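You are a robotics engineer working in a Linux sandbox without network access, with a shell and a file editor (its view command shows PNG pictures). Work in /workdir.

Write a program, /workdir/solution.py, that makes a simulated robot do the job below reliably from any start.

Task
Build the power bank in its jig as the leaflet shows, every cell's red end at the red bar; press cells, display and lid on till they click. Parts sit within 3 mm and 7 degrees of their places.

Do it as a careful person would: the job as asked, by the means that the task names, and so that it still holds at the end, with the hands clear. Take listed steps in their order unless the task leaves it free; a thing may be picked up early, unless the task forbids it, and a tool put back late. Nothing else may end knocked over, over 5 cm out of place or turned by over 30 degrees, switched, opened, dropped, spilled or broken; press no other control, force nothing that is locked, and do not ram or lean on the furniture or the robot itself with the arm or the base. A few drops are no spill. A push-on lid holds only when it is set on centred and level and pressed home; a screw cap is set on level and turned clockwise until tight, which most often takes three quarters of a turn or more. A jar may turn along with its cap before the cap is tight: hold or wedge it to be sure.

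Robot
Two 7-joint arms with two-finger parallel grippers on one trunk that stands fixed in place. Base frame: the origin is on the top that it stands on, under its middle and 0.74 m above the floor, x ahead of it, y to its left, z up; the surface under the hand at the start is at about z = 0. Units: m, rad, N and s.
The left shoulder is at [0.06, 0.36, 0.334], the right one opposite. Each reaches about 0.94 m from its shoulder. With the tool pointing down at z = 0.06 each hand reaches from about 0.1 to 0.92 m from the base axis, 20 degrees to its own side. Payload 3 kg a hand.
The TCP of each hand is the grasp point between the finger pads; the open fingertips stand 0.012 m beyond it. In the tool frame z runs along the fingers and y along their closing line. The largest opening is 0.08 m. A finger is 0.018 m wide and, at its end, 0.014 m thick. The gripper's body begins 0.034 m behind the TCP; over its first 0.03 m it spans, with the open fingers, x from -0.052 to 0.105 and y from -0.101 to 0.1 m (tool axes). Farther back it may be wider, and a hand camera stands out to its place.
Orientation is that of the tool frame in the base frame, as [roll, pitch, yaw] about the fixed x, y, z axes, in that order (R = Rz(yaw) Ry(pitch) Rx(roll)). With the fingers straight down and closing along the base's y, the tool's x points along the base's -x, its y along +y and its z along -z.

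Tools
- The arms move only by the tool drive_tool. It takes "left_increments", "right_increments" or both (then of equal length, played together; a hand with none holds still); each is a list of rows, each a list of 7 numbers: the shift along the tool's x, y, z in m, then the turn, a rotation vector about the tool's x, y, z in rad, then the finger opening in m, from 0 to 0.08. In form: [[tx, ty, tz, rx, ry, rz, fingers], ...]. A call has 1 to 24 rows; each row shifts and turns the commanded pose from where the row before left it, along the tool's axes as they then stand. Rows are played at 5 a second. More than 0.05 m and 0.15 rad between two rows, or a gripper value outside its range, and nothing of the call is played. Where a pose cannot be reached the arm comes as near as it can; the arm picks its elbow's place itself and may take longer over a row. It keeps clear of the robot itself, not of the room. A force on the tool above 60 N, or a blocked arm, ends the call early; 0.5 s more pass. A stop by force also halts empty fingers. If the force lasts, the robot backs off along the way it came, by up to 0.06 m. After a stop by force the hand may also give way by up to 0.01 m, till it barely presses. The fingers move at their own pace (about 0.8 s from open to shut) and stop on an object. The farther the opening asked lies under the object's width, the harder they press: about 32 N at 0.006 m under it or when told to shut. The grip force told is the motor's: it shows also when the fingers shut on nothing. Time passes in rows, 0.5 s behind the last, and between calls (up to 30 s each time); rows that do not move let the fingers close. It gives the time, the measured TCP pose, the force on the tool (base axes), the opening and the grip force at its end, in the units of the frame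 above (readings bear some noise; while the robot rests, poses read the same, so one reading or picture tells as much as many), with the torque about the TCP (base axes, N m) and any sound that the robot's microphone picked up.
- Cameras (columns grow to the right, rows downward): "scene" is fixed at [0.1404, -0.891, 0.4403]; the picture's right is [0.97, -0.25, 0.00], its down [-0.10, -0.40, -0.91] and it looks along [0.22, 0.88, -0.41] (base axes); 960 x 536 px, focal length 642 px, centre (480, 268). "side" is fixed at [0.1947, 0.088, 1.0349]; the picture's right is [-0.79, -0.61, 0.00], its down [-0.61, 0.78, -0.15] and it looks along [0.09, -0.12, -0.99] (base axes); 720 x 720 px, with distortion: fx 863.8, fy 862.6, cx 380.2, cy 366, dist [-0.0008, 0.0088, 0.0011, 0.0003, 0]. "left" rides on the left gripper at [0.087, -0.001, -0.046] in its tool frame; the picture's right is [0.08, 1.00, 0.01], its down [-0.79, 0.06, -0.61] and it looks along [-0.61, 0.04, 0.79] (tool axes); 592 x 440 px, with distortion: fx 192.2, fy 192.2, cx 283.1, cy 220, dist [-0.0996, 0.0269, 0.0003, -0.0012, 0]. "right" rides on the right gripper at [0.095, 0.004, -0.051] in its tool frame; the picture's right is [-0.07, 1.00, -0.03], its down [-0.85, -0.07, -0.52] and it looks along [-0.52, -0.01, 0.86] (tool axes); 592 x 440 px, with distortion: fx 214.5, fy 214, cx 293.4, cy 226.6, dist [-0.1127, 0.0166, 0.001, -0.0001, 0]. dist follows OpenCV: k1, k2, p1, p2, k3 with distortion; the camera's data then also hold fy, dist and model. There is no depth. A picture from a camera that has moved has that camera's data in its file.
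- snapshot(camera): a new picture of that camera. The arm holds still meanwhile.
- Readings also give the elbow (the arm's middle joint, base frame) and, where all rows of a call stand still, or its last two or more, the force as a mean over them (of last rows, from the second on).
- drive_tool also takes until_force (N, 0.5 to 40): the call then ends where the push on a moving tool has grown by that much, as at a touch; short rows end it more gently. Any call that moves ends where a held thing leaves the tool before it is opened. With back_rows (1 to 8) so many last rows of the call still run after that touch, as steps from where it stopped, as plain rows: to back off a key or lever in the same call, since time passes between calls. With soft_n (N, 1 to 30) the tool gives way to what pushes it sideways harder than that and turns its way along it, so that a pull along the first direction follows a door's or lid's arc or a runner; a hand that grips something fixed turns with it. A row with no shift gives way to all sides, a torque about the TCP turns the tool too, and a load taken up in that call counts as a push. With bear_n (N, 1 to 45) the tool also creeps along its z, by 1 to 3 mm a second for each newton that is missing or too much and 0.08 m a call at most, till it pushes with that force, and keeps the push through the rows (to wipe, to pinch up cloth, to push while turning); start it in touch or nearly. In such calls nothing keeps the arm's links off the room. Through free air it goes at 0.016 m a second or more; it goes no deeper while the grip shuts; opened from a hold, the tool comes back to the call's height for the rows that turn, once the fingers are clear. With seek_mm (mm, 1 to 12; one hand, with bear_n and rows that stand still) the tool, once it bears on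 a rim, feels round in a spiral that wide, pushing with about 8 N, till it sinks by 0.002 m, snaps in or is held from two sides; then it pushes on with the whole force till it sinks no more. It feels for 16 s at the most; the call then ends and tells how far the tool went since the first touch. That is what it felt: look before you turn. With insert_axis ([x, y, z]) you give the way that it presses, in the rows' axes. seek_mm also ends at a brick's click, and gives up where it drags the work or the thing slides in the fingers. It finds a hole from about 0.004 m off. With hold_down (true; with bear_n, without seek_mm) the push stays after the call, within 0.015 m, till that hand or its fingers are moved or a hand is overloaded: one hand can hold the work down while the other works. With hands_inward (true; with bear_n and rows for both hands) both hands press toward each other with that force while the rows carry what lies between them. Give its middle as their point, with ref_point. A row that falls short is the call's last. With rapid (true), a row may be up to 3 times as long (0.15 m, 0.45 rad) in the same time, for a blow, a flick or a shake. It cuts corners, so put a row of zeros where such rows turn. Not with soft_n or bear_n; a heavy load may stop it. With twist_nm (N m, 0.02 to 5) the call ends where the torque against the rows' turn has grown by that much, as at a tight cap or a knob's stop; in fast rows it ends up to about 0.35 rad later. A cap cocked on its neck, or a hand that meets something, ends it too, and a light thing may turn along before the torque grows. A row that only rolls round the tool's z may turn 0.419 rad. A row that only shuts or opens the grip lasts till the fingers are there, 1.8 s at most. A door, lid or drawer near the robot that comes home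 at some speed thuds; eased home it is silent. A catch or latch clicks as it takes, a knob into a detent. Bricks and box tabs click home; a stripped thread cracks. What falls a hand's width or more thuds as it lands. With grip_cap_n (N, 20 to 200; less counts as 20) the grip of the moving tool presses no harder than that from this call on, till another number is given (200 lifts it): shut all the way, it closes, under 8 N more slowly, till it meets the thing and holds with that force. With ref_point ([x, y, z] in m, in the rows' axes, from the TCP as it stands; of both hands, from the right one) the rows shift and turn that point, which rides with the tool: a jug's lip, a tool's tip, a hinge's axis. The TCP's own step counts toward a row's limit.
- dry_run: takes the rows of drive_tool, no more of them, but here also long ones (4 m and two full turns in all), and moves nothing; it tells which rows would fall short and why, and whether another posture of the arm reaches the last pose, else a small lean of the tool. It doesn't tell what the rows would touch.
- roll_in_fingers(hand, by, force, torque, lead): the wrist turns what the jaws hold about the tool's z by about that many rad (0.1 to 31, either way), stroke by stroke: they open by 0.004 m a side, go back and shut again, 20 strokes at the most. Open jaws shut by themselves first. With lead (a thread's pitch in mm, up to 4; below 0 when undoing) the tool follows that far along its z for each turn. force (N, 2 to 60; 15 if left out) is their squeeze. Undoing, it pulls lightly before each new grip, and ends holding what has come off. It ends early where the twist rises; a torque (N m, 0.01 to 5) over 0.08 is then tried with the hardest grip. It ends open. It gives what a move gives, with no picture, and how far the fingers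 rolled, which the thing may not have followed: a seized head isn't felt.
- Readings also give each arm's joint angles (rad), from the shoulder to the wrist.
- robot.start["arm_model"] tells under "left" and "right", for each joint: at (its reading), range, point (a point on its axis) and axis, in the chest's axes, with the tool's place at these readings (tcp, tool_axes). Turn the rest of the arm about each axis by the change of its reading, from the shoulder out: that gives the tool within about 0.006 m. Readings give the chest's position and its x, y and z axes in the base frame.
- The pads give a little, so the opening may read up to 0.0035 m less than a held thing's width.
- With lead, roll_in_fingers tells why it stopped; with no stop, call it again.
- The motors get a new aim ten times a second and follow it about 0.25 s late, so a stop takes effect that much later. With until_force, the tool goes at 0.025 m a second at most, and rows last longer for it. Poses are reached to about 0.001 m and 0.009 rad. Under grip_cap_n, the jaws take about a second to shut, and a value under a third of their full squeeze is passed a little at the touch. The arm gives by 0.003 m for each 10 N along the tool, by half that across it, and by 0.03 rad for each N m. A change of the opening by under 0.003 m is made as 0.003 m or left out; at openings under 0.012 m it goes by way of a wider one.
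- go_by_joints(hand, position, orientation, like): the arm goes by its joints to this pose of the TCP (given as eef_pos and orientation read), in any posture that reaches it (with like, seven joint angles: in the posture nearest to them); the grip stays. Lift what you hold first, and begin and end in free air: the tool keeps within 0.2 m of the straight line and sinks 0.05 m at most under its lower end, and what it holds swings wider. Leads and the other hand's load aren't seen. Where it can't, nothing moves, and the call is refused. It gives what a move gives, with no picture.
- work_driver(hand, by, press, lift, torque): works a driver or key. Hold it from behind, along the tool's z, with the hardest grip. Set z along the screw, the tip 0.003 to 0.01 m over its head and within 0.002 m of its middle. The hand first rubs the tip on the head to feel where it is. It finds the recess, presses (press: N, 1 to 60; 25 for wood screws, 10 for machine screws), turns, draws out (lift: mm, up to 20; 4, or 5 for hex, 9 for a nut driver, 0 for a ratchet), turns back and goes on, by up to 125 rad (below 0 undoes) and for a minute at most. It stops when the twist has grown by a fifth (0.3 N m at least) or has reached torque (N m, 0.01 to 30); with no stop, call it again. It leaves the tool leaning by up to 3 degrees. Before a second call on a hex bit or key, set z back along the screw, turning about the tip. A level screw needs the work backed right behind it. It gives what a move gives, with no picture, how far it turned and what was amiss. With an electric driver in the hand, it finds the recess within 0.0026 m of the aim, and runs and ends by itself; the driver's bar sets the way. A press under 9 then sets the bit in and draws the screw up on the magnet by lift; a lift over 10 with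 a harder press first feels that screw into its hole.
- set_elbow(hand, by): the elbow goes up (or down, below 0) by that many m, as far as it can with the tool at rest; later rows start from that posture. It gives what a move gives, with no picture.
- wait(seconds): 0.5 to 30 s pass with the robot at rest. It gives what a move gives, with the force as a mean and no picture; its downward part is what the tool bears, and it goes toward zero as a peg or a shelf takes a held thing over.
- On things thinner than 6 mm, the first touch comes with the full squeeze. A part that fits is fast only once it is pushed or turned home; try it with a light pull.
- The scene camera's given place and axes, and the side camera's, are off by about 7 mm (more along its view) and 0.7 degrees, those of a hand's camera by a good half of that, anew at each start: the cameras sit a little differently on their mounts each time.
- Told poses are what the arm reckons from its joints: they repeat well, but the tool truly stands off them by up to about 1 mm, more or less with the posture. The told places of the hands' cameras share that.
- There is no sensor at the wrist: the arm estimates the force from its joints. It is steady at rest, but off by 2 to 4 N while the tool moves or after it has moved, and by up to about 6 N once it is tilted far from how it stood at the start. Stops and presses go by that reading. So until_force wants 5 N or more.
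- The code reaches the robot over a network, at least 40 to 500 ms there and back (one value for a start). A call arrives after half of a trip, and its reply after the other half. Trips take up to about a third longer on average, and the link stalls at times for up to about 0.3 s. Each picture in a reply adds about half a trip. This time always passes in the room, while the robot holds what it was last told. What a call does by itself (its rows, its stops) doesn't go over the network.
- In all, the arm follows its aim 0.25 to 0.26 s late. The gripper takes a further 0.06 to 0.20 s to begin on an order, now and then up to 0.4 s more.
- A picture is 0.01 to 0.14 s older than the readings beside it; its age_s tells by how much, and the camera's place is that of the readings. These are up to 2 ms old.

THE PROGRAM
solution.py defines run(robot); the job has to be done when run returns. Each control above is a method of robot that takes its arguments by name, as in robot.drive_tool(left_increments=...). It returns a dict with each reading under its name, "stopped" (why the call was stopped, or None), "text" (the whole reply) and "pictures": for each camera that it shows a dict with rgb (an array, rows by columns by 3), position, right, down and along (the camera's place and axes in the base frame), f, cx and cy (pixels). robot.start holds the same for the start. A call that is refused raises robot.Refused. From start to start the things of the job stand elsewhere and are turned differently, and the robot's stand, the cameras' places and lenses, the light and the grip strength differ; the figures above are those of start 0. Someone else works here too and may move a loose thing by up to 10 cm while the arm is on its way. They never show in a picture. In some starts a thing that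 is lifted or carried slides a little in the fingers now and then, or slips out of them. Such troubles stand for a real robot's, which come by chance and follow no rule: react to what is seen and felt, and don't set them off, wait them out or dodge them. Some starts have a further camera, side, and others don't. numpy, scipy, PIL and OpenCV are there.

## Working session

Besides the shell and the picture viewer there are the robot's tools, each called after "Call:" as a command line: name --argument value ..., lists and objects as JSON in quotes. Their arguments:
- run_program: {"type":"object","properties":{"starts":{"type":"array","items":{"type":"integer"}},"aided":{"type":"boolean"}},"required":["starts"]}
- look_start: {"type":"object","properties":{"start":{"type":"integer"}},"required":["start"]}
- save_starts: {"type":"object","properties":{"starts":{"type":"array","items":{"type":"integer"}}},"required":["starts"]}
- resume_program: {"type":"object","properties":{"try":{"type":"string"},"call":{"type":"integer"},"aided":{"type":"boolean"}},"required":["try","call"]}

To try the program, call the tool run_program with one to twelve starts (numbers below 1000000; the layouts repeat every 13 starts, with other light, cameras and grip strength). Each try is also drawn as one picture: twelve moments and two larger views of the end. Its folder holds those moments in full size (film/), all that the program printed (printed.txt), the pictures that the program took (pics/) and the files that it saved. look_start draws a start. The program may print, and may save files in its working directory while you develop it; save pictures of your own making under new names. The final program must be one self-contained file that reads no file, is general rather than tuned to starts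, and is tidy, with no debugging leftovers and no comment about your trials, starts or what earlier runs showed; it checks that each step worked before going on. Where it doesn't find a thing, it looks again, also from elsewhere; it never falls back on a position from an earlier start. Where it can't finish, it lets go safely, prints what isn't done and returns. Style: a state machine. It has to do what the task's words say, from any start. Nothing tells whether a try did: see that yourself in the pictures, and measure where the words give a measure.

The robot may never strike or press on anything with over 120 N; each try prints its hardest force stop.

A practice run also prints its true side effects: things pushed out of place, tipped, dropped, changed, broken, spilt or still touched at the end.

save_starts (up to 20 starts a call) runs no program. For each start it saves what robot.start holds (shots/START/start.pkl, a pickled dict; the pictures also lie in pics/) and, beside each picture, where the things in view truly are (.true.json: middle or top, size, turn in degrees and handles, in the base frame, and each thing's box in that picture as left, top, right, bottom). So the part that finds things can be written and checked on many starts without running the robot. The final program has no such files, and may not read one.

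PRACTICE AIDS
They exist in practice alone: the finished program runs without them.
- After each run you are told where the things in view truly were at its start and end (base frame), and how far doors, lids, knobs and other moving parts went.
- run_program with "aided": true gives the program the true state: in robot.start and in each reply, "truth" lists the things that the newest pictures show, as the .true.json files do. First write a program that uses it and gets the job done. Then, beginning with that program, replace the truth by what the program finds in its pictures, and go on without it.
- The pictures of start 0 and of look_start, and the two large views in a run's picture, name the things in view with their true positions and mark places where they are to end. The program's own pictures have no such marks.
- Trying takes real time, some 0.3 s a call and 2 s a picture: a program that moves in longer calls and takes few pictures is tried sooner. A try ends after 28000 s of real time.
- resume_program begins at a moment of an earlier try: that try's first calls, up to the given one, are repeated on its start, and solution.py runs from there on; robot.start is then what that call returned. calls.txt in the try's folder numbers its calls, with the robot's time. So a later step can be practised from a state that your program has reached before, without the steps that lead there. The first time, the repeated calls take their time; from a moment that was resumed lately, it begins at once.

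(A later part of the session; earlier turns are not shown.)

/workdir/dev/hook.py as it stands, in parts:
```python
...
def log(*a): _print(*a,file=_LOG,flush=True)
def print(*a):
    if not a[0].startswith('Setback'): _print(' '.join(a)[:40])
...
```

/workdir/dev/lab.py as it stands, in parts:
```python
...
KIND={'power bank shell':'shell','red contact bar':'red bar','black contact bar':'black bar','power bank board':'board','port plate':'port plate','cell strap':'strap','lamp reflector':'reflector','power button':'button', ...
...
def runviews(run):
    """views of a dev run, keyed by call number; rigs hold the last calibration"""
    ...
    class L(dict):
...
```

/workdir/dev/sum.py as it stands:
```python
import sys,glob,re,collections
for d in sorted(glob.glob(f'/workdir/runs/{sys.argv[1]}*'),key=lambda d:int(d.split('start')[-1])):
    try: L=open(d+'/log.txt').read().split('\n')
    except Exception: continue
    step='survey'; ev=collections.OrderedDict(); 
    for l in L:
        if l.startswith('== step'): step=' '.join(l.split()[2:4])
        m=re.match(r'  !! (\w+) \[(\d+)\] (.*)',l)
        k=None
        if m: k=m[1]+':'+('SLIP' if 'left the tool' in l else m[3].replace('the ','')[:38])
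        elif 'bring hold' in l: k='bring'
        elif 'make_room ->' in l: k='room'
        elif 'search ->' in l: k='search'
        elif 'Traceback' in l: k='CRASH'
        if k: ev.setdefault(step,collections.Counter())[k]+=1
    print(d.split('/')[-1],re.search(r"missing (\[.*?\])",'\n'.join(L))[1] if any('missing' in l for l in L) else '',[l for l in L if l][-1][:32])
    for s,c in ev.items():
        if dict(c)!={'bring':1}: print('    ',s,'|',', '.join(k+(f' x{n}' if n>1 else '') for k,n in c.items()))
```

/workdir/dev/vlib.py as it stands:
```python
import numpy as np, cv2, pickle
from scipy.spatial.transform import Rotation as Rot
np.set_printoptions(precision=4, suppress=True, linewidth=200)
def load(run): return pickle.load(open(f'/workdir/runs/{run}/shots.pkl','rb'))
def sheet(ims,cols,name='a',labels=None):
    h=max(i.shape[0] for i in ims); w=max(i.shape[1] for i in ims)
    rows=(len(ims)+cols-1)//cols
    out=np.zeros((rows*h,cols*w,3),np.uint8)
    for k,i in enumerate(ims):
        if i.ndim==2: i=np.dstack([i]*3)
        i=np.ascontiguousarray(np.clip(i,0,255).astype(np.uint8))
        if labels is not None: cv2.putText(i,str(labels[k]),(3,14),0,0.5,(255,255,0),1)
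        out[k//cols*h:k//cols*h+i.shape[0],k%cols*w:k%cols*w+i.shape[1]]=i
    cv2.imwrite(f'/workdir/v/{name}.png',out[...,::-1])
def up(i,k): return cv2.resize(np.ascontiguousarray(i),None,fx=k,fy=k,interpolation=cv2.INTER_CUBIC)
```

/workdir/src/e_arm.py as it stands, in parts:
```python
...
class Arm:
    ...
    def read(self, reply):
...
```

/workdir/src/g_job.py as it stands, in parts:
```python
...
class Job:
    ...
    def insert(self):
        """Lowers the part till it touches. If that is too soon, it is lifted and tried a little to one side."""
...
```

Call:
run_program --starts '[26,27,28,29,30,31,32,33,34,35,37,38]' --aided true

```text
start 26: the program ran to its end; ended at 1338 s after 1106 calls; force stops 0; side effects: none; picture: runs/018_start26/film.png
truly, at the start (base frame, m): power bank shell middle [0.453, -0.061, 0.011], turned -91.0 degrees; red contact bar middle [0.451, 0.163, 0.012], turned -84.0 degrees; black contact bar middle [0.412, 0.158, 0.012], turned -84.0 degrees; power bank board middle [0.391, -0.222, 0.016], turned -84.0 degrees; port plate middle [0.264, -0.249, 0.014], turned 6.0 degrees; cell strap middle [0.325, -0.274, 0.012], turned -84.0 degrees; lamp reflector middle [0.248, -0.212, 0.009], turned 105.0 degrees; power button middle [0.35, -0.374, 0.007], turned 166.0 degrees; round cell middle [0.392, 0.309, 0.009], turned -90.0 degrees; round cell middle [0.343, 0.151, 0.013], turned -84.0 degrees; round cell middle [0.401, 0.041, 0.009], turned 117.0 degrees; round cell middle [0.232, 0.288, 0.009], turned 134.0 degrees; round cell middle [0.245, 0.14, 0.013], turned -84.0 degrees; round cell middle [0.209, 0.057, 0.013], turned 17.0 degrees; charge display middle [0.344, -0.456, 0.005],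 turned 12.0 degrees; power bank lid middle [0.282, -0.073, 0.022], turned -166.0 degrees
truly, at the end (base frame, m): power bank shell middle [0.299, -0.066, 0.019], turned -84.0 degrees; red contact bar middle [0.33, -0.039, 0.018], turned -84.0 degrees; black contact bar middle [0.263, -0.046, 0.018], turned -83.0 degrees; power bank board middle [0.306, -0.132, 0.022], turned -84.0 degrees; port plate middle [0.309, -0.155, 0.02], turned -84.0 degrees; cell strap middle [0.325, -0.274, 0.012], turned -84.0 degrees; lamp reflector middle [0.248, -0.212, 0.009], turned 105.0 degrees; power button middle [0.35, -0.374, 0.007], turned 166.0 degrees; round cell middle [0.293, -0.009, 0.019], turned -84.0 degrees; round cell middle [0.29, 0.013, 0.019], turned -84.0 degrees; round cell middle [0.3, -0.075, 0.019], turned 97.0 degrees; round cell middle [0.17, 0.052, 0.009], turned -124.0 degrees; round cell middle [0.297, -0.053, 0.019], turned -84.0 degrees; round cell middle [0.295, -0.031, 0.019], turned -84.0 degrees; charge display middle [0.344, -0.456, 0.005], turned 12.0 degrees; power bank lid middle [0.458, -0.412, 0.014], turned -166.0 degrees
Not done: cell, cell, strap, display, re

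start 27: the program ran to its end; ended at 1354 s after 1076 calls; force stops 0; side effects: pb mat b was pushed out of place; picture: runs/018_start27/film.png
truly, at the start (base frame, m): power bank shell middle [0.413, -0.166, 0.006], turned -88.0 degrees; red contact bar middle [0.466, 0.049, 0.007], turned -87.0 degrees; black contact bar middle [0.425, 0.046, 0.007], turned -86.0 degrees; power bank board middle [0.381, -0.331, 0.011], turned -86.0 degrees; port plate middle [0.248, -0.352, 0.009], turned 4.0 degrees; cell strap middle [0.31, -0.382, 0.007], turned -86.0 degrees; lamp reflector middle [0.078, -0.225, 0.0], turned 49.0 degrees; power button middle [0.229, -0.523, 0.002], turned -3.0 degrees; round cell middle [0.255, 0.192, 0.004], turned 142.0 degrees; round cell middle [0.352, 0.042, 0.008], turned -86.0 degrees; round cell middle [0.481, -0.023, 0.008], turned -13.0 degrees; round cell middle [0.144, -0.067, 0.004], turned 138.0 degrees; round cell middle [0.249, 0.036, 0.008], turned -86.0 degrees; round cell middle [0.236, -0.043, 0.008], turned 105.0 degrees; charge display middle [0.228, -0.224, 0.0], turned -178.0 degrees; power bank lid middle [0.492, -0.467, 0.015], turned -6.0 degrees
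truly, at the end (base frame, m): power bank shell middle [0.297, -0.172, 0.015], turned -86.0 degrees; red contact bar middle [0.331, -0.145, 0.014], turned -87.0 degrees; black contact bar middle [0.26, -0.149, 0.014], turned -86.0 degrees; power bank board middle [0.301, -0.24, 0.017], turned -86.0 degrees; port plate middle [0.303, -0.265, 0.016], turned -86.0 degrees; cell strap middle [0.432, -0.383, 0.0], turned -133.0 degrees; lamp reflector middle [0.078, -0.225, 0.0], turned 49.0 degrees; power button middle [0.229, -0.523, 0.002], turned -3.0 degrees; round cell middle [0.255, 0.192, 0.004], turned 142.0 degrees; round cell middle [0.292, -0.089, 0.014], turned -86.0 degrees; round cell middle [0.295, -0.135, 0.014], turned -87.0 degrees; round cell middle [0.296, -0.158, 0.014], turned -86.0 degrees; round cell middle [0.293, -0.112, 0.014], turned -86.0 degrees; round cell middle [0.298, -0.181, 0.014], turned -87.0 degrees; charge display middle [0.228, -0.224, 0.0], turned -178.0 degrees; power bank lid middle [0.496, -0.555, 0.012], turned -23.0 degrees
Not done: cell, strap, display, reflecto

start 28: the program ran to its end; ended at 1026 s after 798 calls; force stops 0; side effects: none; picture: runs/018_start28/film.png
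truly, at the start (base frame, m): power bank shell middle [0.463, 0.022, 0.008], turned -101.0 degrees; red contact bar middle [0.515, 0.235, 0.009], turned -94.0 degrees; black contact bar middle [0.477, 0.238, 0.009], turned -94.0 degrees; power bank board middle [0.38, -0.129, 0.012], turned -100.0 degrees; port plate middle [0.256, -0.121, 0.011], turned -10.0 degrees; cell strap middle [0.306, -0.16, 0.009], turned -100.0 degrees; lamp reflector middle [0.408, -0.3, 0.002], turned 50.0 degrees; power button middle [0.124, -0.074, 0.003], turned 153.0 degrees; round cell middle [0.321, 0.386, 0.006], turned -108.0 degrees; round cell middle [0.41, 0.243, 0.01], turned -94.0 degrees; round cell middle [0.407, 0.193, 0.01], turned -94.0 degrees; round cell middle [0.159, 0.243, 0.006], turned 33.0 degrees; round cell middle [0.242, 0.22, 0.008], turned -75.0 degrees; round cell middle [0.214, 0.134, 0.006], turned -150.0 degrees; charge display middle [0.551, -0.24, 0.002], turned 17.0 degrees; power bank lid middle [0.317, -0.308, 0.013], turned 62.0 degrees
truly, at the end (base frame, m): power bank shell middle [0.329, 0.036, 0.015], turned -94.0 degrees; red contact bar middle [0.363, 0.056, 0.015], turned -94.0 degrees; black contact bar middle [0.298, 0.061, 0.015], turned -94.0 degrees; power bank board middle [0.325, -0.027, 0.018], turned -94.0 degrees; port plate middle [0.324, -0.05, 0.016], turned -94.0 degrees; cell strap middle [0.33, 0.059, 0.025], turned -94.0 degrees; lamp reflector middle [0.34, -0.038, 0.019], turned 76.0 degrees; power button middle [0.311, -0.016, 0.024], turned 144.0 degrees; round cell middle [0.33, 0.049, 0.015], turned -94.0 degrees; round cell middle [0.333, 0.091, 0.015], turned -94.0 degrees; round cell middle [0.334,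 0.112, 0.015], turned -94.0 degrees; round cell middle [0.328, 0.007, 0.015], turned -94.0 degrees; round cell middle [0.329, 0.028, 0.015], turned -94.0 degrees; round cell middle [0.332, 0.07, 0.015], turned -94.0 degrees; charge display middle [0.334, -0.017, 0.02], turned 88.0 degrees; power bank lid middle [0.329, 0.036, 0.03], turned -94.0 degrees

start 29: the program ran to its end; ended at 1878 s after 1294 calls; force stops 1, the hardest at 62 N; side effects: none; picture: runs/018_start29/film.png
truly, at the start (base frame, m): power bank shell middle [0.495, -0.02, 0.005], turned -89.0 degrees; red contact bar middle [0.504, 0.192, 0.006], turned -88.0 degrees; black contact bar middle [0.465, 0.19, 0.006], turned -88.0 degrees; power bank board middle [0.416, -0.187, 0.009], turned -88.0 degrees; port plate middle [0.288, -0.205, 0.008], turned 2.0 degrees; cell strap middle [0.346, -0.235, 0.006], turned -88.0 degrees; lamp reflector middle [0.204, -0.22, -0.001], turned 176.0 degrees; power button middle [0.346, -0.39, 0.0], turned -94.0 degrees; round cell middle [0.393, 0.24, 0.007], turned -88.0 degrees; round cell middle [0.395, 0.188, 0.007], turned -88.0 degrees; round cell middle [0.529, 0.125, 0.006], turned 160.0 degrees; round cell middle [0.2, 0.267, 0.003], turned 152.0 degrees; round cell middle [0.134, 0.081, 0.003], turned 13.0 degrees; round cell middle [0.324, 0.11, 0.007], turned 90.0 degrees; charge display middle [0.409, -0.144, 0.0], turned -84.0 degrees; power bank lid middle [0.499, -0.229, 0.019], turned -88.0 degrees
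truly, at the end (base frame, m): power bank shell middle [0.336, -0.026, 0.013], turned -88.0 degrees; red contact bar middle [0.369, 0.0, 0.012], turned -88.0 degrees; black contact bar middle [0.301, -0.003, 0.012], turned -88.0 degrees; power bank board middle [0.338, -0.091, 0.015], turned -88.0 degrees; port plate middle [0.34, -0.115, 0.014], turned -87.0 degrees; cell strap middle [0.336, -0.002, 0.023], turned -88.0 degrees; lamp reflector middle [0.355, -0.101, 0.017], turned 90.0 degrees; power button middle [0.322, -0.081, 0.022], turned -34.0 degrees; round cell middle [0.334, 0.032, 0.013], turned -88.0 degrees; round cell middle [0.333, 0.054, 0.012], turned -88.0 degrees; round cell middle [0.337, -0.056, 0.012], turned -88.0 degrees; round cell middle [0.337, -0.034, 0.012], turned -88.0 degrees; round cell middle [0.335, 0.01, 0.012], turned -88.0 degrees; round cell middle [0.336, -0.012, 0.012], turned -87.0 degrees; charge display middle [0.346, -0.08, 0.017], turned -87.0 degrees; power bank lid middle [0.336, -0.025, 0.029], turned -87.0 degrees
Not done: lid

start 30: the program ran to its end; ended at 402 s after 273 calls; force stops 0; side effects: none; picture: runs/018_start30/film.png
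truly, at the start (base frame, m): power bank shell middle [0.461, -0.002, 0.002], turned -88.0 degrees; red contact bar middle [0.491, 0.217, 0.003], turned -91.0 degrees; black contact bar middle [0.449, 0.218, 0.003], turned -91.0 degrees; power bank board middle [0.375, -0.153, 0.007], turned -91.0 degrees; port plate middle [0.238, -0.165, 0.005], turned -1.0 degrees; cell strap middle [0.298, -0.2, 0.003], turned -91.0 degrees; lamp reflector middle [0.218, -0.211, 0.0], turned -79.0 degrees; power button middle [0.23, 0.073, -0.003], turned 102.0 degrees; round cell middle [0.427, 0.36, 0.0], turned -126.0 degrees; round cell middle [0.375, 0.22, 0.004], turned -91.0 degrees; round cell middle [0.374, 0.165, 0.004], turned -91.0 degrees; round cell middle [0.277, 0.347, -0.001], turned -131.0 degrees; round cell middle [0.269, 0.222, 0.004], turned -91.0 degrees; round cell middle [0.269, 0.167, 0.004], turned -91.0 degrees; charge display middle [0.144, -0.16, -0.005], turned 96.0 degrees; power bank lid middle [0.386, -0.334, 0.008], turned 14.0 degrees
truly, at the end (base frame, m): power bank shell middle [0.303, 0.011, 0.011], turned -91.0 degrees; red contact bar middle [0.486, 0.033, -0.009], turned -66.0 degrees; black contact bar middle [0.449, 0.218, 0.003], turned -91.0 degrees; power bank board middle [0.375, -0.153, 0.007], turned -91.0 degrees; port plate middle [0.238, -0.165, 0.005], turned -1.0 degrees; cell strap middle [0.298, -0.2, 0.003], turned -91.0 degrees; lamp reflector middle [0.218, -0.211, 0.0], turned -79.0 degrees; power button middle [0.23, 0.073, -0.003], turned 102.0 degrees; round cell middle [0.427, 0.36, 0.0], turned -126.0 degrees; round cell middle [0.375, 0.22, 0.004], turned -91.0 degrees; round cell middle [0.374, 0.165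, 0.004], turned -91.0 degrees; round cell middle [0.277, 0.347, -0.001], turned -131.0 degrees; round cell middle [0.269, 0.222, 0.004], turned -91.0 degrees; round cell middle [0.269, 0.167, 0.004], turned -91.0 degrees; charge display middle [0.144, -0.16, -0.005], turned 96.0 degrees; power bank lid middle [0.386, -0.334, 0.008], turned 14.0 degrees
Not done: red bar, black bar, board, por

start 31: the program ran to its end; ended at 1615 s after 989 calls; force stops 0; side effects: none; picture: runs/018_start31/film.png
truly, at the start (base frame, m): power bank shell middle [0.447, 0.035, 0.003], turned -90.0 degrees; red contact bar middle [0.463, 0.232, 0.004], turned -89.0 degrees; black contact bar middle [0.425, 0.232, 0.004], turned -89.0 degrees; power bank board middle [0.369, -0.146, 0.008], turned -89.0 degrees; port plate middle [0.245, -0.16, 0.006], turned 1.0 degrees; cell strap middle [0.301, -0.19, 0.004], turned -89.0 degrees; lamp reflector middle [0.147, -0.118, -0.003], turned 91.0 degrees; power button middle [0.213, -0.077, -0.001], turned 84.0 degrees; round cell middle [0.318, 0.368, 0.001], turned 147.0 degrees; round cell middle [0.358, 0.231, 0.005], turned -89.0 degrees; round cell middle [0.338, 0.141, 0.003], turned -115.0 degrees; round cell middle [0.184, 0.275, 0.001], turned 61.0 degrees; round cell middle [0.066, 0.14, 0.001], turned -91.0 degrees; round cell middle [0.164, 0.041, 0.001], turned 68.0 degrees; charge display middle [0.368, -0.072, -0.003], turned -166.0 degrees; power bank lid middle [0.394, -0.323, 0.008], turned 145.0 degrees
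truly, at the end (base frame, m): power bank shell middle [0.293, 0.02, 0.011], turned -89.0 degrees; red contact bar middle [0.326, 0.043, 0.01], turned -89.0 degrees; black contact bar middle [0.26, 0.043, 0.01], turned -89.0 degrees; power bank board middle [0.294, -0.043, 0.013], turned -89.0 degrees; port plate middle [0.295, -0.066, 0.012], turned -89.0 degrees; cell strap middle [0.294, 0.044, 0.02], turned -89.0 degrees; lamp reflector middle [0.31, -0.053, 0.015], turned 78.0 degrees; power button middle [0.279, -0.033, 0.019], turned 168.0 degrees; round cell middle [0.293, 0.033, 0.01], turned -89.0 degrees; round cell middle [0.293, 0.075, 0.01], turned -89.0 degrees; round cell middle [0.292, 0.097, 0.01], turned -89.0 degrees; round cell middle [0.294, -0.01, 0.01], turned 91.0 degrees; round cell middle [0.294, 0.012, 0.011], turned -89.0 degrees; round cell middle [0.293, 0.054, 0.01], turned -90.0 degrees; charge display middle [0.302, -0.033, 0.015], turned -91.0 degrees; power bank lid middle [0.293, 0.02, 0.025], turned -89.0 degrees

start 32: the program ran to its end; ended at 1304 s after 1240 calls; force stops 0; side effects: none; picture: runs/018_start32/film.png
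truly, at the start (base frame, m): power bank shell middle [0.446, -0.065, 0.002], turned -98.0 degrees; red contact bar middle [0.462, 0.195, 0.003], turned -102.0 degrees; black contact bar middle [0.421, 0.203, 0.003], turned -102.0 degrees; power bank board middle [0.354, -0.207, 0.007], turned -97.0 degrees; port plate middle [0.217, -0.204, 0.005], turned -7.0 degrees; cell strap middle [0.273, -0.245, 0.003], turned -97.0 degrees; lamp reflector middle [0.31, -0.155, 0.004], turned 81.0 degrees; power button middle [0.158, -0.399, -0.003], turned -121.0 degrees; round cell middle [0.313, 0.281, 0.004], turned 170.0 degrees; round cell middle [0.349, 0.219, 0.004], turned -102.0 degrees; round cell middle [0.396, 0.047, 0.0], turned -28.0 degrees; round cell middle [0.286, 0.324, 0.003], turned 20.0 degrees; round cell middle [0.172, 0.245, 0.002], turned 84.0 degrees; round cell middle [0.174, 0.146, 0.002], turned -51.0 degrees; charge display middle [0.13, -0.054, -0.005], turned 85.0 degrees; power bank lid middle [0.375, -0.397, 0.011], turned 71.0 degrees
truly, at the end (base frame, m): power bank shell middle [0.299, -0.036, 0.011], turned -97.0 degrees; red contact bar middle [0.338, -0.015, 0.01], turned -97.0 degrees; black contact bar middle [0.267, -0.007, 0.01], turned -97.0 degrees; power bank board middle [0.291, -0.106, 0.013], turned -97.0 degrees; port plate middle [0.287, -0.13, 0.011], turned -97.0 degrees; cell strap middle [0.303, -0.01, 0.021], turned -97.0 degrees; lamp reflector middle [0.307, -0.119, 0.015], turned 91.0 degrees; power button middle [0.158, -0.399, -0.003], turned -121.0 degrees; round cell middle [0.304, 0.001, 0.01], turned -97.0 degrees; round cell middle [0.306, 0.024, 0.01], turned -97.0 degrees; round cell middle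 [0.309, 0.047, 0.01], turned -97.0 degrees; round cell middle [0.298, -0.046, 0.011], turned -98.0 degrees; round cell middle [0.295, -0.069, 0.01], turned -97.0 degrees; round cell middle [0.301, -0.022, 0.01], turned -97.0 degrees; charge display middle [0.301, -0.096, 0.015], turned 84.0 degrees; power bank lid middle [0.375, -0.397, 0.011], turned 71.0 degrees
Not done: button, lid

start 33: the program ran to its end; ended at 1049 s after 509 calls; force stops 0; side effects: none; picture: runs/018_start33/film.png
truly, at the start (base frame, m): power bank shell middle [0.458, -0.008, 0.003], turned -104.0 degrees; red contact bar middle [0.49, 0.196, 0.004], turned -87.0 degrees; black contact bar middle [0.453, 0.194, 0.004], turned -87.0 degrees; power bank board middle [0.357, -0.197, 0.007], turned -84.0 degrees; port plate middle [0.236, -0.223, 0.006], turned 6.0 degrees; cell strap middle [0.294, -0.247, 0.004], turned -84.0 degrees; lamp reflector middle [0.249, -0.028, -0.003], turned 29.0 degrees; power button middle [0.203, -0.103, -0.001], turned 59.0 degrees; round cell middle [0.299, 0.299, 0.001], turned 114.0 degrees; round cell middle [0.386, 0.191, 0.005], turned -87.0 degrees; round cell middle [0.353, 0.11, 0.004], turned -54.0 degrees; round cell middle [0.18, 0.229, 0.001], turned 135.0 degrees; round cell middle [0.291, 0.187, 0.005], turned -87.0 degrees; round cell middle [0.195, 0.055, 0.001], turned -66.0 degrees; charge display middle [0.212, -0.371, -0.003], turned 118.0 degrees; power bank lid middle [0.439, -0.231, 0.016], turned -84.0 degrees
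truly, at the end (base frame, m): power bank shell middle [0.408, -0.091, 0.01], turned -92.0 degrees; red contact bar middle [0.441, -0.069, 0.002], turned -92.0 degrees; black contact bar middle [0.377, -0.068, 0.016], turned -92.0 degrees; power bank board middle [0.407, -0.155, 0.013], turned -92.0 degrees; port plate middle [0.406, -0.176, 0.016], turned -91.0 degrees; cell strap middle [0.297, -0.255, 0.004], turned -90.0 degrees; lamp reflector middle [0.249, -0.028, -0.003], turned 29.0 degrees; power button middle [0.203, -0.103, -0.001], turned 59.0 degrees; round cell middle [0.299, 0.299, 0.001], turned 114.0 degrees; round cell middle [0.411, -0.015, 0.01], turned -90.0 degrees; round cell middle [0.326, 0.009, 0.008], turned -87.0 degrees; round cell middle [0.18, 0.229, 0.001], turned 135.0 degrees; round cell middle [0.41, -0.036, 0.01], turned -94.0 degrees; round cell middle [0.328, -0.011, 0.008], turned -88.0 degrees; charge display middle [0.212, -0.371, -0.003], turned 118.0 degrees; power bank lid middle [0.452, -0.278, 0.012], turned -93.0 degrees
Not done: cell, cell, cell, strap, displ

start 34: the program ran to its end; ended at 1182 s after 968 calls; force stops 0; side effects: none; picture: runs/018_start34/film.png
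truly, at the start (base frame, m): power bank shell middle [0.457, -0.075, 0.008], turned -90.0 degrees; red contact bar middle [0.525, 0.123, 0.009], turned -95.0 degrees; black contact bar middle [0.483, 0.127, 0.009], turned -95.0 degrees; power bank board middle [0.383, -0.238, 0.013], turned -95.0 degrees; port plate middle [0.245, -0.24, 0.011], turned -5.0 degrees; cell strap middle [0.303, -0.279, 0.009], turned -95.0 degrees; lamp reflector middle [0.434, -0.415, 0.001], turned -93.0 degrees; power button middle [0.548, -0.295, 0.003], turned -126.0 degrees; round cell middle [0.438, 0.238, 0.008], turned 41.0 degrees; round cell middle [0.409, 0.134, 0.01], turned -95.0 degrees; round cell middle [0.404, 0.079, 0.01], turned -95.0 degrees; round cell middle [0.337, 0.289, 0.005], turned -75.0 degrees; round cell middle [0.123, 0.15, 0.005], turned 18.0 degrees; round cell middle [0.166, 0.069, 0.005], turned -162.0 degrees; power bank lid middle [0.259, -0.412, 0.014], turned -58.0 degrees; leaflet middle [0.643, 0.011, 0.129], turned -94.0 degrees
truly, at the end (base frame, m): power bank shell middle [0.323, -0.071, 0.016], turned -95.0 degrees; red contact bar middle [0.361, -0.049, 0.015], turned -95.0 degrees; black contact bar middle [0.289, -0.042, 0.015], turned -95.0 degrees; power bank board middle [0.317, -0.141, 0.019], turned -95.0 degrees; port plate middle [0.315, -0.166, 0.017], turned -95.0 degrees; cell strap middle [0.325, -0.045, 0.027], turned -95.0 degrees; lamp reflector middle [0.434, -0.415, 0.001], turned -93.0 degrees; power button middle [0.548, -0.295, 0.003], turned -126.0 degrees; round cell middle [0.326, -0.033, 0.016], turned -95.0 degrees; round cell middle [0.328, -0.01, 0.016], turned -95.0 degrees; round cell middle [0.33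, 0.014, 0.016], turned -95.0 degrees; round cell middle [0.324, -0.057, 0.016], turned -95.0 degrees; round cell middle [0.32, -0.103, 0.016], turned -95.0 degrees; round cell middle [0.322, -0.08, 0.016], turned 85.0 degrees; power bank lid middle [0.259, -0.412, 0.014], turned -58.0 degrees; phone battery middle [0.361, 0.505, 0.01], turned -95.0 degrees
Not done: display, reflector, button, li

start 35: the program ran to its end; ended at 1145 s after 854 calls; force stops 1, the hardest at 62 N; side effects: none; picture: runs/018_start35/film.png
truly, at the start (base frame, m): power bank shell middle [0.156, 0.014, 0.008], turned 102.0 degrees; red contact bar middle [0.447, 0.232, 0.009], turned -86.0 degrees; black contact bar middle [0.408, 0.229, 0.009], turned -86.0 degrees; power bank board middle [0.374, -0.151, 0.013], turned -86.0 degrees; port plate middle [0.249, -0.173, 0.011], turned 4.0 degrees; cell strap middle [0.308, -0.2, 0.009], turned -86.0 degrees; lamp reflector middle [0.4, -0.339, 0.002], turned -112.0 degrees; power button middle [0.392, 0.076, 0.004], turned 106.0 degrees; round cell middle [0.389, 0.372, 0.006], turned -42.0 degrees; round cell middle [0.34, 0.224, 0.01], turned -86.0 degrees; round cell middle [0.333, 0.152, 0.01], turned 96.0 degrees; round cell middle [0.278, 0.373, 0.006], turned -43.0 degrees; round cell middle [0.143, 0.2, 0.006], turned -167.0 degrees; round cell middle [0.247, 0.166, 0.01], turned -86.0 degrees; charge display middle [0.181, -0.285, 0.002], turned 130.0 degrees; power bank lid middle [0.46, -0.284, 0.017], turned 10.0 degrees
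truly, at the end (base frame, m): power bank shell middle [0.289, 0.009, 0.016], turned -86.0 degrees; red contact bar middle [0.32, 0.034, 0.015], turned -86.0 degrees; black contact bar middle [0.254, 0.03, 0.015], turned -86.0 degrees; power bank board middle [0.294, -0.056, 0.019], turned -88.0 degrees; port plate middle [0.296, -0.078, 0.017], turned -86.0 degrees; cell strap middle [0.288, 0.034, 0.026], turned -86.0 degrees; lamp reflector middle [0.31, -0.065, 0.02], turned -122.0 degrees; power button middle [0.278, -0.045, 0.025], turned 93.0 degrees; round cell middle [0.283, 0.087, 0.016], turned -86.0 degrees; round cell middle [0.284, 0.065, 0.016], turned -86.0 degrees; round cell middle [0.291, -0.021, 0.016], turned -85.0 degrees; round cell middle [0.288, 0.022, 0.016], turned -86.0 degrees; round cell middle [0.289, 0.001, 0.016], turned -86.0 degrees; round cell middle [0.286, 0.044, 0.016], turned -86.0 degrees; charge display middle [0.301, -0.045, 0.02], turned 92.0 degrees; power bank lid middle [0.289, 0.009, 0.031], turned -86.0 degrees

start 37: the program ran to its end; ended at 1550 s after 1004 calls; force stops 0; side effects: none; picture: runs/018_start37/film.png
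truly, at the start (base frame, m): power bank shell middle [0.397, 0.016, 0.005], turned -94.0 degrees; red contact bar middle [0.463, 0.221, 0.006], turned -88.0 degrees; black contact bar middle [0.424, 0.22, 0.006], turned -88.0 degrees; power bank board middle [0.371, -0.157, 0.01], turned -88.0 degrees; port plate middle [0.244, -0.174, 0.008], turned 2.0 degrees; cell strap middle [0.302, -0.204, 0.006], turned -88.0 degrees; lamp reflector middle [0.163, 0.02, -0.001], turned 74.0 degrees; power button middle [0.323, -0.316, 0.001], turned -66.0 degrees; round cell middle [0.449, 0.36, 0.003], turned -162.0 degrees; round cell middle [0.355, 0.219, 0.007], turned -88.0 degrees; round cell middle [0.356, 0.168, 0.007], turned -88.0 degrees; round cell middle [0.29, 0.291, 0.007], turned 5.0 degrees; round cell middle [0.112, 0.11, 0.003], turned -16.0 degrees; round cell middle [0.258, 0.165, 0.007], turned -88.0 degrees; charge display middle [0.362, -0.353, -0.001], turned -120.0 degrees; power bank lid middle [0.453, -0.199, 0.019], turned -88.0 degrees
truly, at the end (base frame, m): power bank shell middle [0.293, 0.007, 0.013], turned -88.0 degrees; red contact bar middle [0.327, 0.031, 0.012], turned -88.0 degrees; black contact bar middle [0.259, 0.03, 0.012], turned -88.0 degrees; power bank board middle [0.295, -0.059, 0.016], turned -89.0 degrees; port plate middle [0.296, -0.082, 0.014], turned -88.0 degrees; cell strap middle [0.302, -0.204, 0.006], turned -88.0 degrees; lamp reflector middle [0.163, 0.02, -0.001], turned 74.0 degrees; power button middle [0.323, -0.316, 0.001], turned -66.0 degrees; round cell middle [0.449, 0.36, 0.003], turned -162.0 degrees; round cell middle [0.355, 0.219, 0.007], turned -88.0 degrees; round cell middle [0.356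, 0.168, 0.007], turned -88.0 degrees; round cell middle [0.289, 0.291, 0.007], turned 5.0 degrees; round cell middle [0.291, 0.085, 0.013], turned -88.0 degrees; round cell middle [0.258, 0.165, 0.007], turned -88.0 degrees; charge display middle [0.362, -0.353, -0.001], turned -120.0 degrees; power bank lid middle [0.458, -0.381, 0.008], turned -128.0 degrees
Not done: cell, cell, cell, cell, cell,

start 38: the program ran to its end; ended at 266 s after 204 calls; force stops 0; side effects: none; picture: runs/018_start38/film.png
truly, at the start (base frame, m): power bank shell middle [0.424, -0.042, 0.009], turned -93.0 degrees; red contact bar middle [0.398, 0.198, 0.01], turned -81.0 degrees; black contact bar middle [0.359, 0.192, 0.01], turned -81.0 degrees; power bank board middle [0.391, -0.264, 0.014], turned -82.0 degrees; port plate middle [0.267, -0.294, 0.012], turned 8.0 degrees; cell strap middle [0.328, -0.317, 0.01], turned -82.0 degrees; lamp reflector middle [0.353, -0.44, 0.003], turned 93.0 degrees; power button middle [0.171, -0.243, 0.005], turned -107.0 degrees; round cell middle [0.284, 0.233, 0.011], turned -81.0 degrees; round cell middle [0.291, 0.182, 0.011], turned -81.0 degrees; round cell middle [0.234, 0.121, 0.011], turned 91.0 degrees; round cell middle [0.187, 0.218, 0.011], turned -81.0 degrees; round cell middle [0.103, 0.119, 0.007], turned -132.0 degrees; round cell middle [0.18, -0.154, 0.007], turned 156.0 degrees; charge display middle [0.335, -0.242, 0.007], turned 34.0 degrees; power bank lid middle [0.521, -0.372, 0.015], turned 7.0 degrees
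truly, at the end (base frame, m): power bank shell middle [0.3, -0.081, 0.017], turned -84.0 degrees; red contact bar middle [0.359, -0.011, -0.001], turned -83.0 degrees; black contact bar middle [0.359, 0.192, 0.01], turned -81.0 degrees; power bank board middle [0.391, -0.264, 0.014], turned -82.0 degrees; port plate middle [0.267, -0.294, 0.012], turned 8.0 degrees; cell strap middle [0.328, -0.317, 0.01], turned -82.0 degrees; lamp reflector middle [0.353, -0.44, 0.003], turned 93.0 degrees; power button middle [0.171, -0.243, 0.005], turned -107.0 degrees; round cell middle [0.284, 0.233, 0.011], turned -81.0 degrees; round cell middle [0.291, 0.182, 0.011], turned -81.0 degrees; round cell middle [0.234, 0.121, 0.011], turned 91.0 degrees; round cell middle [0.187, 0.218, 0.011], turned -81.0 degrees; round cell middle [0.103, 0.119, 0.007], turned -132.0 degrees; round cell middle [0.18, -0.154, 0.007], turned 156.0 degrees; charge display middle [0.335, -0.242, 0.007], turned 34.0 degrees; power bank lid middle [0.521, -0.372, 0.015], turned 7.0 degrees
Not done: red bar, black bar, board, por
```

```bash
cd /workdir && cp -r src dev/src_018; python dev/sum.py 018
```

```text
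018_start26 [] END left 7 calls 1106 t 1618 {'d
     0 shell | room, bring x2
     7 cell | bring, press:cell doesn't click home
     9 cell | approach:cell isn't where it was, search x2, bring x55, press:cell doesn't click home, check:cell isn't where it was, room, insert:cell doesn't go in x10
018_start27 ['cell'] END left 6 calls 1076 t 1298 {'d
     4 port | bring:SLIP, search, bring
     5 cell | bring:SLIP
     9 cell | approach:cell isn't where it was x2, search x2, bring
     10 cell | approach:cell isn't where it was, search x2, room, approach:right hand has no clear way, search:right arm was stopped: stopped in row , search:no cell is in sight x8
018_start28 [] END left 0 calls 798 t 1189 {'dr
     7 cell | bring, press:cell doesn't click home
     10 cell | room, bring x2
     12 display | approach:right arm was stopped: stopped in row , bring
     15 lid | room, bring x2
018_start29 [] END left 1 calls 1294 t 2313 {'d
     10 cell | approach:cell isn't where it was, search, bring
     12 display | bring, press:display doesn't click home
     15 lid | bring x7, press:lid doesn't click home x10, press:right arm was stopped: stopped in row 
018_start30 [] END left 15 calls 273 t 578 {'dr
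     1 red | bring x7, insert:red bar doesn't go in, bring:SLIP, check:red bar sits askew, approach:red bar isn't where it was, search, make_room:no hand gets at red bar x8
018_start31 ['port plate'] END left 0 calls 989 t 1599 {'dr
     4 port | search, bring
     9 cell | approach:left hand has no clear way, bring
     10 cell | bring x17, insert:cell doesn't go in x3
     15 lid | approach:lid isn't where it was, search, bring
018_start32 ['cell'] END left 2 calls 1240 t 1574 {'d
     10 cell | search, bring
     12 display | approach:left hand has no clear way, bring
     14 button | make_room:no hand gets at button x11
018_start33 [] END left 8 calls 509 t 1376 {'dr
     7 cell | bring x6, insert:cell doesn't go in, press:cell doesn't click home
     8 cell | bring, press:cell doesn't click home, check:cell sits askew, make_room:no hand gets at cell x9
018_start34 [] END left 4 calls 968 t 1234 {'dr
     7 cell | approach:cell isn't where it was, search, bring
     12 display | approach:display isn't where it was, search x4, room, grasp:fingers met something beside lid, search:no display is in sight x5, make_room:no hand gets at display x3
018_start35 [] END left 0 calls 854 t 1312 {'dr
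     0 shell | bring x4, insert:SLIP
     12 display | room, bring x3, press:display doesn't click home x2, press:right arm was stopped: stopped in row 
     13 reflector | room, bring x2
018_start37 ['cell'] END left 10 calls 1004 t 1280 {'
     5 cell | search x4, room x2, bring:SLIP, bring x2
     6 cell | search:no cell is in sight x11
018_start38 ['cell'] END left 15 calls 204 t 411 {'dr
     1 red | bring:SLIP, check:red bar isn't where it was, search, make_room:no hand gets at red bar x9
```

```bash
cd /workdir && cat > dev/L.sh <<'E'
#!/bin/bash
# L.sh run 'from-regex' nlines
sed -n "/$2/,\$p" /workdir/runs/$1/log.txt | grep -v " dry " | sed -e 's/; the commanded pose is now the measured one//' -e 's/  */ /g' -e 's/\[ /[/g' | cut -c1-${4:-150} | head -${3:-40}
E
chmod +x dev/L.sh; dev/L.sh 018_start33 "scale" 1 200; dev/L.sh 018_start33 "step 6 cell" 75
```

```text
 scale 0.9524 level -7.76 missing [] [('leaflet', array([540., -25.])), ('neighbours', array([553., -520.]))] [327.9 -21.95 -0.14 -0. -0. -87.49]
== step 6 cell call 315 t 598
 sight [319, 322] [0.3 -0. -0.06 0. 0. -0.07] [0.81 0.85] foot 4.22
 sight [319, 322, 325] [0.01 -0.13 0.01 -0. -0. -0.08] [0.81 0.84 0.86] foot 4.23
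 home 1 [0.35 0.11 -0.12 3.23 -2.68 -2.62]
 approach left grip 65 at 0 cost 1.5 drop 6.4 [292. 187. 18.] [0. -0. -1.53] [-0. -0. -1.53]
 [327] feel [0.03 0. 0.67] z 18.89 F [-3.9 0. 0.9] gap 69.80
 grasp gap-width -1.25 hold [0.06 0. -13.96 -0. 0. 0. ]
 bring hold change [0.05 0.34 -0. -0. -0. 0.25]
 home 2 [0.09 0.01 0.22 0.8 3.31 -3.1 ]
 [336] feel [0.59 -0.09 0.52] z 31.31 F [-4.2 1.1 3.6] gap 60.50
 [342] feel [-0.15 -0.39 10.41] z 37.51 F [-3.9 0.6 0.3] gap 22.10
 [343] feel [0.17 -0.81 2.2 ] z 37.21 F [-3.8 1.9 5.9] gap 22.10
 [344] feel [0.17 -1.11 3.6 ] z 36.11 F [-2.5 0.6 9.5] gap 22.10
 [345] feel [0.37 -1.31 3.1 ] z 33.11 F [-3. -0.7 8.2] gap 22.10
 [346] heard: snap
 [346] feel [0.27 -1.41 3.6 ] z 31.11 F [-3.2 0.6 10.9] gap 22.10
 [347] feel [0.27 -1.41 6. ] z 31.01 F [-4.2 2.2 18.1] gap 22.10
 base [351, 354] [-0.03 0.25 0.13] 0.92 [-0.14 0.51 0.09] 0.72
 verdict True [0.94 0.27] felt True share 0.49
== step 7 cell call 354 t 649
 sight [358, 361] [0.14 -0.04 -0.12 -0.01 -0.02 -0.17] [0.81 0.73] foot 0.40
 sight [358, 361, 364] [0.02 -0.16 0.15 -0.26 -0. -0.01] [0.81 0.74 0.64] foot 0.67
 home 1 [0.1 0.21 0.69 -0.82 -2.11 -1.06]
 approach left grip 65 at 0 cost 1.5 drop 3.8 [352. 110. 20.] [0.06 -0.08 -0.99] [-0. -0. -1.53]
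 [366] feel [-0.43 -0.17 0.05] z 20.10 F [-3.1 -0.8 0.4] gap 70.10
 grasp gap-width -1.25 hold [-0.09 0. -16.18 -0. 0. 0. ]
 bring hold change [0.3 0.18 0. -0. -0. 0.22]
 home 1 [0.06 -0.02 0.12 1.05 -2.84 1.12]
 [374] feel [-0.03 -0.23 3.18] z 33.63 F [-3.8 -0.5 1.6] gap 60.50
 [375] feel [-0.03 0.07 2.28] z 32.73 F [-3.8 -0.2 0. ] gap 60.50
 bring hold change [-0.29 0.13 -0. 0. -0. -0.1 ]
 home 3 [-0.29 0.12 -0.08 -3.19 2.15 0.8 ]
 [383] feel [-0.59 0.08 2.58] z 33.03 F [-2. -1.2 -1.2] gap 60.50
 [384] feel [-0.59 0.18 2.58] z 33.03 F [-1.3 2.3 -2.8] gap 60.50
 bring hold change [-0.12 0.05 -0. -0. -0. 0.08]
 home 4 [0.26 0.34 -0.47 3.23 -6.73 2.43]
 [393] feel [0.76 -0.14 7.59] z 38.03 F [0.1 0.1 -2.9] gap 60.50
 [394] feel [0.16 0.46 3.69] z 34.13 F [-1.6 0.2 -2.2] gap 60.50
 bring hold change [-0.08 0.01 0. 0. 0. -0.15]
 home 2 [0.34 0.19 -0.18 -4.18 2.11 -0.98]
 [401] feel [-0.42 0.08 3.38] z 33.83 F [-1.9 0.5 -2. ] gap 60.50
 [402] feel [0.08 -0.22 2.78] z 33.23 F [-2.3 -1.1 -1.5] gap 60.50
 bring hold change [-0.06 0.04 0. 0. -0. -0.31]
 home 2 [0.14 0.03 0.23 2.11 -4.81 4.36]
 [409] feel [-0.08 0.62 3.38] z 33.83 F [-0.7 -2.2 -2.6] gap 60.50
 [410] feel [-0.08 0.62 2.29] z 32.73 F [-2. -1. -2.9] gap 60.50
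 !! insert [411] the cell doesn't go in
 base [415, 418] [-0. 0.01 0.01] 0.01 [0. 0.01 0.01] 0.0
 recover -> bring
 bring hold change [0.38 -0.11 0. -0. -0. 0.39]
 home 1 [-0.35 -0.17 0.53 -2.98 -3.02 0.36]
 [423] feel [-0.72 -1.11 -1.01] z 29.44 F [-0.8 0.4 0.5] gap 60.50
 [429] feel [0.3 0.27 2.03] z 29.13 F [-4. 2. 5.5] gap 22.10
 [430] feel [0.21 -0.76 4.62] z 29.23 F [-4.6 2. 13.7] gap 22.10
 [431] feel [0.41 -2.16 7.12] z 29.23 F [-4.4 -1. 19. ] gap 22.10
 [432] feel [0.41 -3.16 9.62] z 29.23 F [-4.9 -1. 27.1] gap 22.10
 !! press [433] the cell doesn't click home
 recover -> next_step
== step 7 cell call 434 t 773
 base [437, 440] [-0.01 -0. 0. ] 0.0 [-0.01 -0.01 0. ] 0.01
 sight [437, 440] [1.89 -0.14 -4.91 0. 0.18 0.73] [0.97 0.94] foot 7.97
 verdict True [2.31 -1.9 ] felt False share 0.97
 [444] feel [-0.09 0.16 2.23] z 29.33 F [-1.7 0.5 1.1] gap 22.10
 [445] feel [0.01 -0.38 2.4 ] z 29.23 F [-1.2 1.1 5.4] gap 22.10
 [446] feel [0.21 -0.88 5. ] z 29.34 F [-3.3 2.6 13.8] gap 22.40
 [447] feel [0.21 -1.38 7.5 ] z 29.34 F [-5. 2.9 19.3] gap 22.40
 [448] feel [0.31 -2.88 10. ] z 29.34 F [-6.5 2.3 26.6] gap 22.40
 [449] feel [0.41 -4.58 12.4 ] z 29.24 F [-6.8 0. 32.1] gap 22.40
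 [450] feel [0.4 -5.08 14.6 ] z 28.94 F [-9. -0.1 39.6] gap 22.40
 [451] feel [0.4 -5.38 17.1 ] z 28.94 F [-9.9 0.4 45.3] gap 22.40
 [452] feel [0.4 -5.38 19.5 ] z 28.84 F [-11.4 2.8 54.5] gap 22.40
 base [456, 459] [-0. -0.01 0.01] 0.0 [-0.01 0.01 0.01] 0.01
 verdict True [1.04 -0.18] felt True share 0.24
== step 8 cell call 459 t 795
 sight [463, 466] [0.27 0.01 -0.07 0. 0. -0.04] [0.81 0.9 ] foot -0.00
```

```bash
cd /workdir/dev && cat >> lab.py <<'E'
def moved(run,a=0,b=1e9,least=3):
    V,_=runviews(run); last={}
    for n,s in V.S.items():
        for x in s['truth'] or []:
            c=np.array(x['centre'])*1000; L=last.setdefault(x['name'],[])
            if not any(np.linalg.norm(c-o)<least for o in (L if 'cell' in x['name'] and 'strap' not in x['name'] or 'mat' in x['name'] else L[-1:])):
                L.append(c)
                if a<=n<=b and (x['name'] in KIND or 'mat' in x['name'] or 'jig' in x['name']): print(n,s['state'],x['name'],c.astype(int),x['tilt'],x['yaw'])
def raws(run,ns,cols=3,k=1):
    V,_=runviews(run); sheet([cv2.resize(V[n].raw,None,fx=k,fy=k,interpolation=cv2.INTER_AREA) for n in ns],cols,labels=ns)
E
python - <<'E'
import os; os.chdir('/workdir/dev'); import sys; sys.path.insert(0,'.')
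exec(open('lab.py').read())
moved('018_start33',340,440)
raws('018_start33',[354,364,372,418],2,0.9)
E
```

```text
351 check round cell [326  33  10] 9 -87.0
372 bring round cell [327  11  42] 21 -87.0
379 bring power bank shell [329 -22  36] 2 -87.0
379 bring red contact bar [360   2  35] 2 -87.0
379 bring black contact bar [295  -1  35] 2 -87.0
379 bring power bank board [332 -86  36] 2 -88.0
379 bring port plate [ 333 -108   34] 2 -88.0
379 bring round cell [326  33  37] 11 -87.0
406 bring power bank board [331 -85  32] 4 -88.0
406 bring port plate [ 332 -107   29] 7 -88.0
415 recover power bank shell [405 -90  11] 12 -91.0
415 recover red contact bar [437 -68   3] 13 -91.0
415 recover black contact bar [373 -67  16] 12 -91.0
415 recover power bank board [ 405 -154   14] 12 -91.0
415 recover port plate [ 404 -175   18] 4 -90.0
415 recover cell strap [ 297 -255    4] 0 -90.0
415 recover round cell [406 -14  10] 15 -89.0
415 recover round cell [405 -79  41] 44 -87.0
415 recover round cell [406 -35  10] 14 -93.0
415 recover power bank lid [ 452 -278   12] 8 -93.0
418 recover round cell [265 -84  41] 44 -88.0
437 check round cell [326  10   8] 27 -87.0
```

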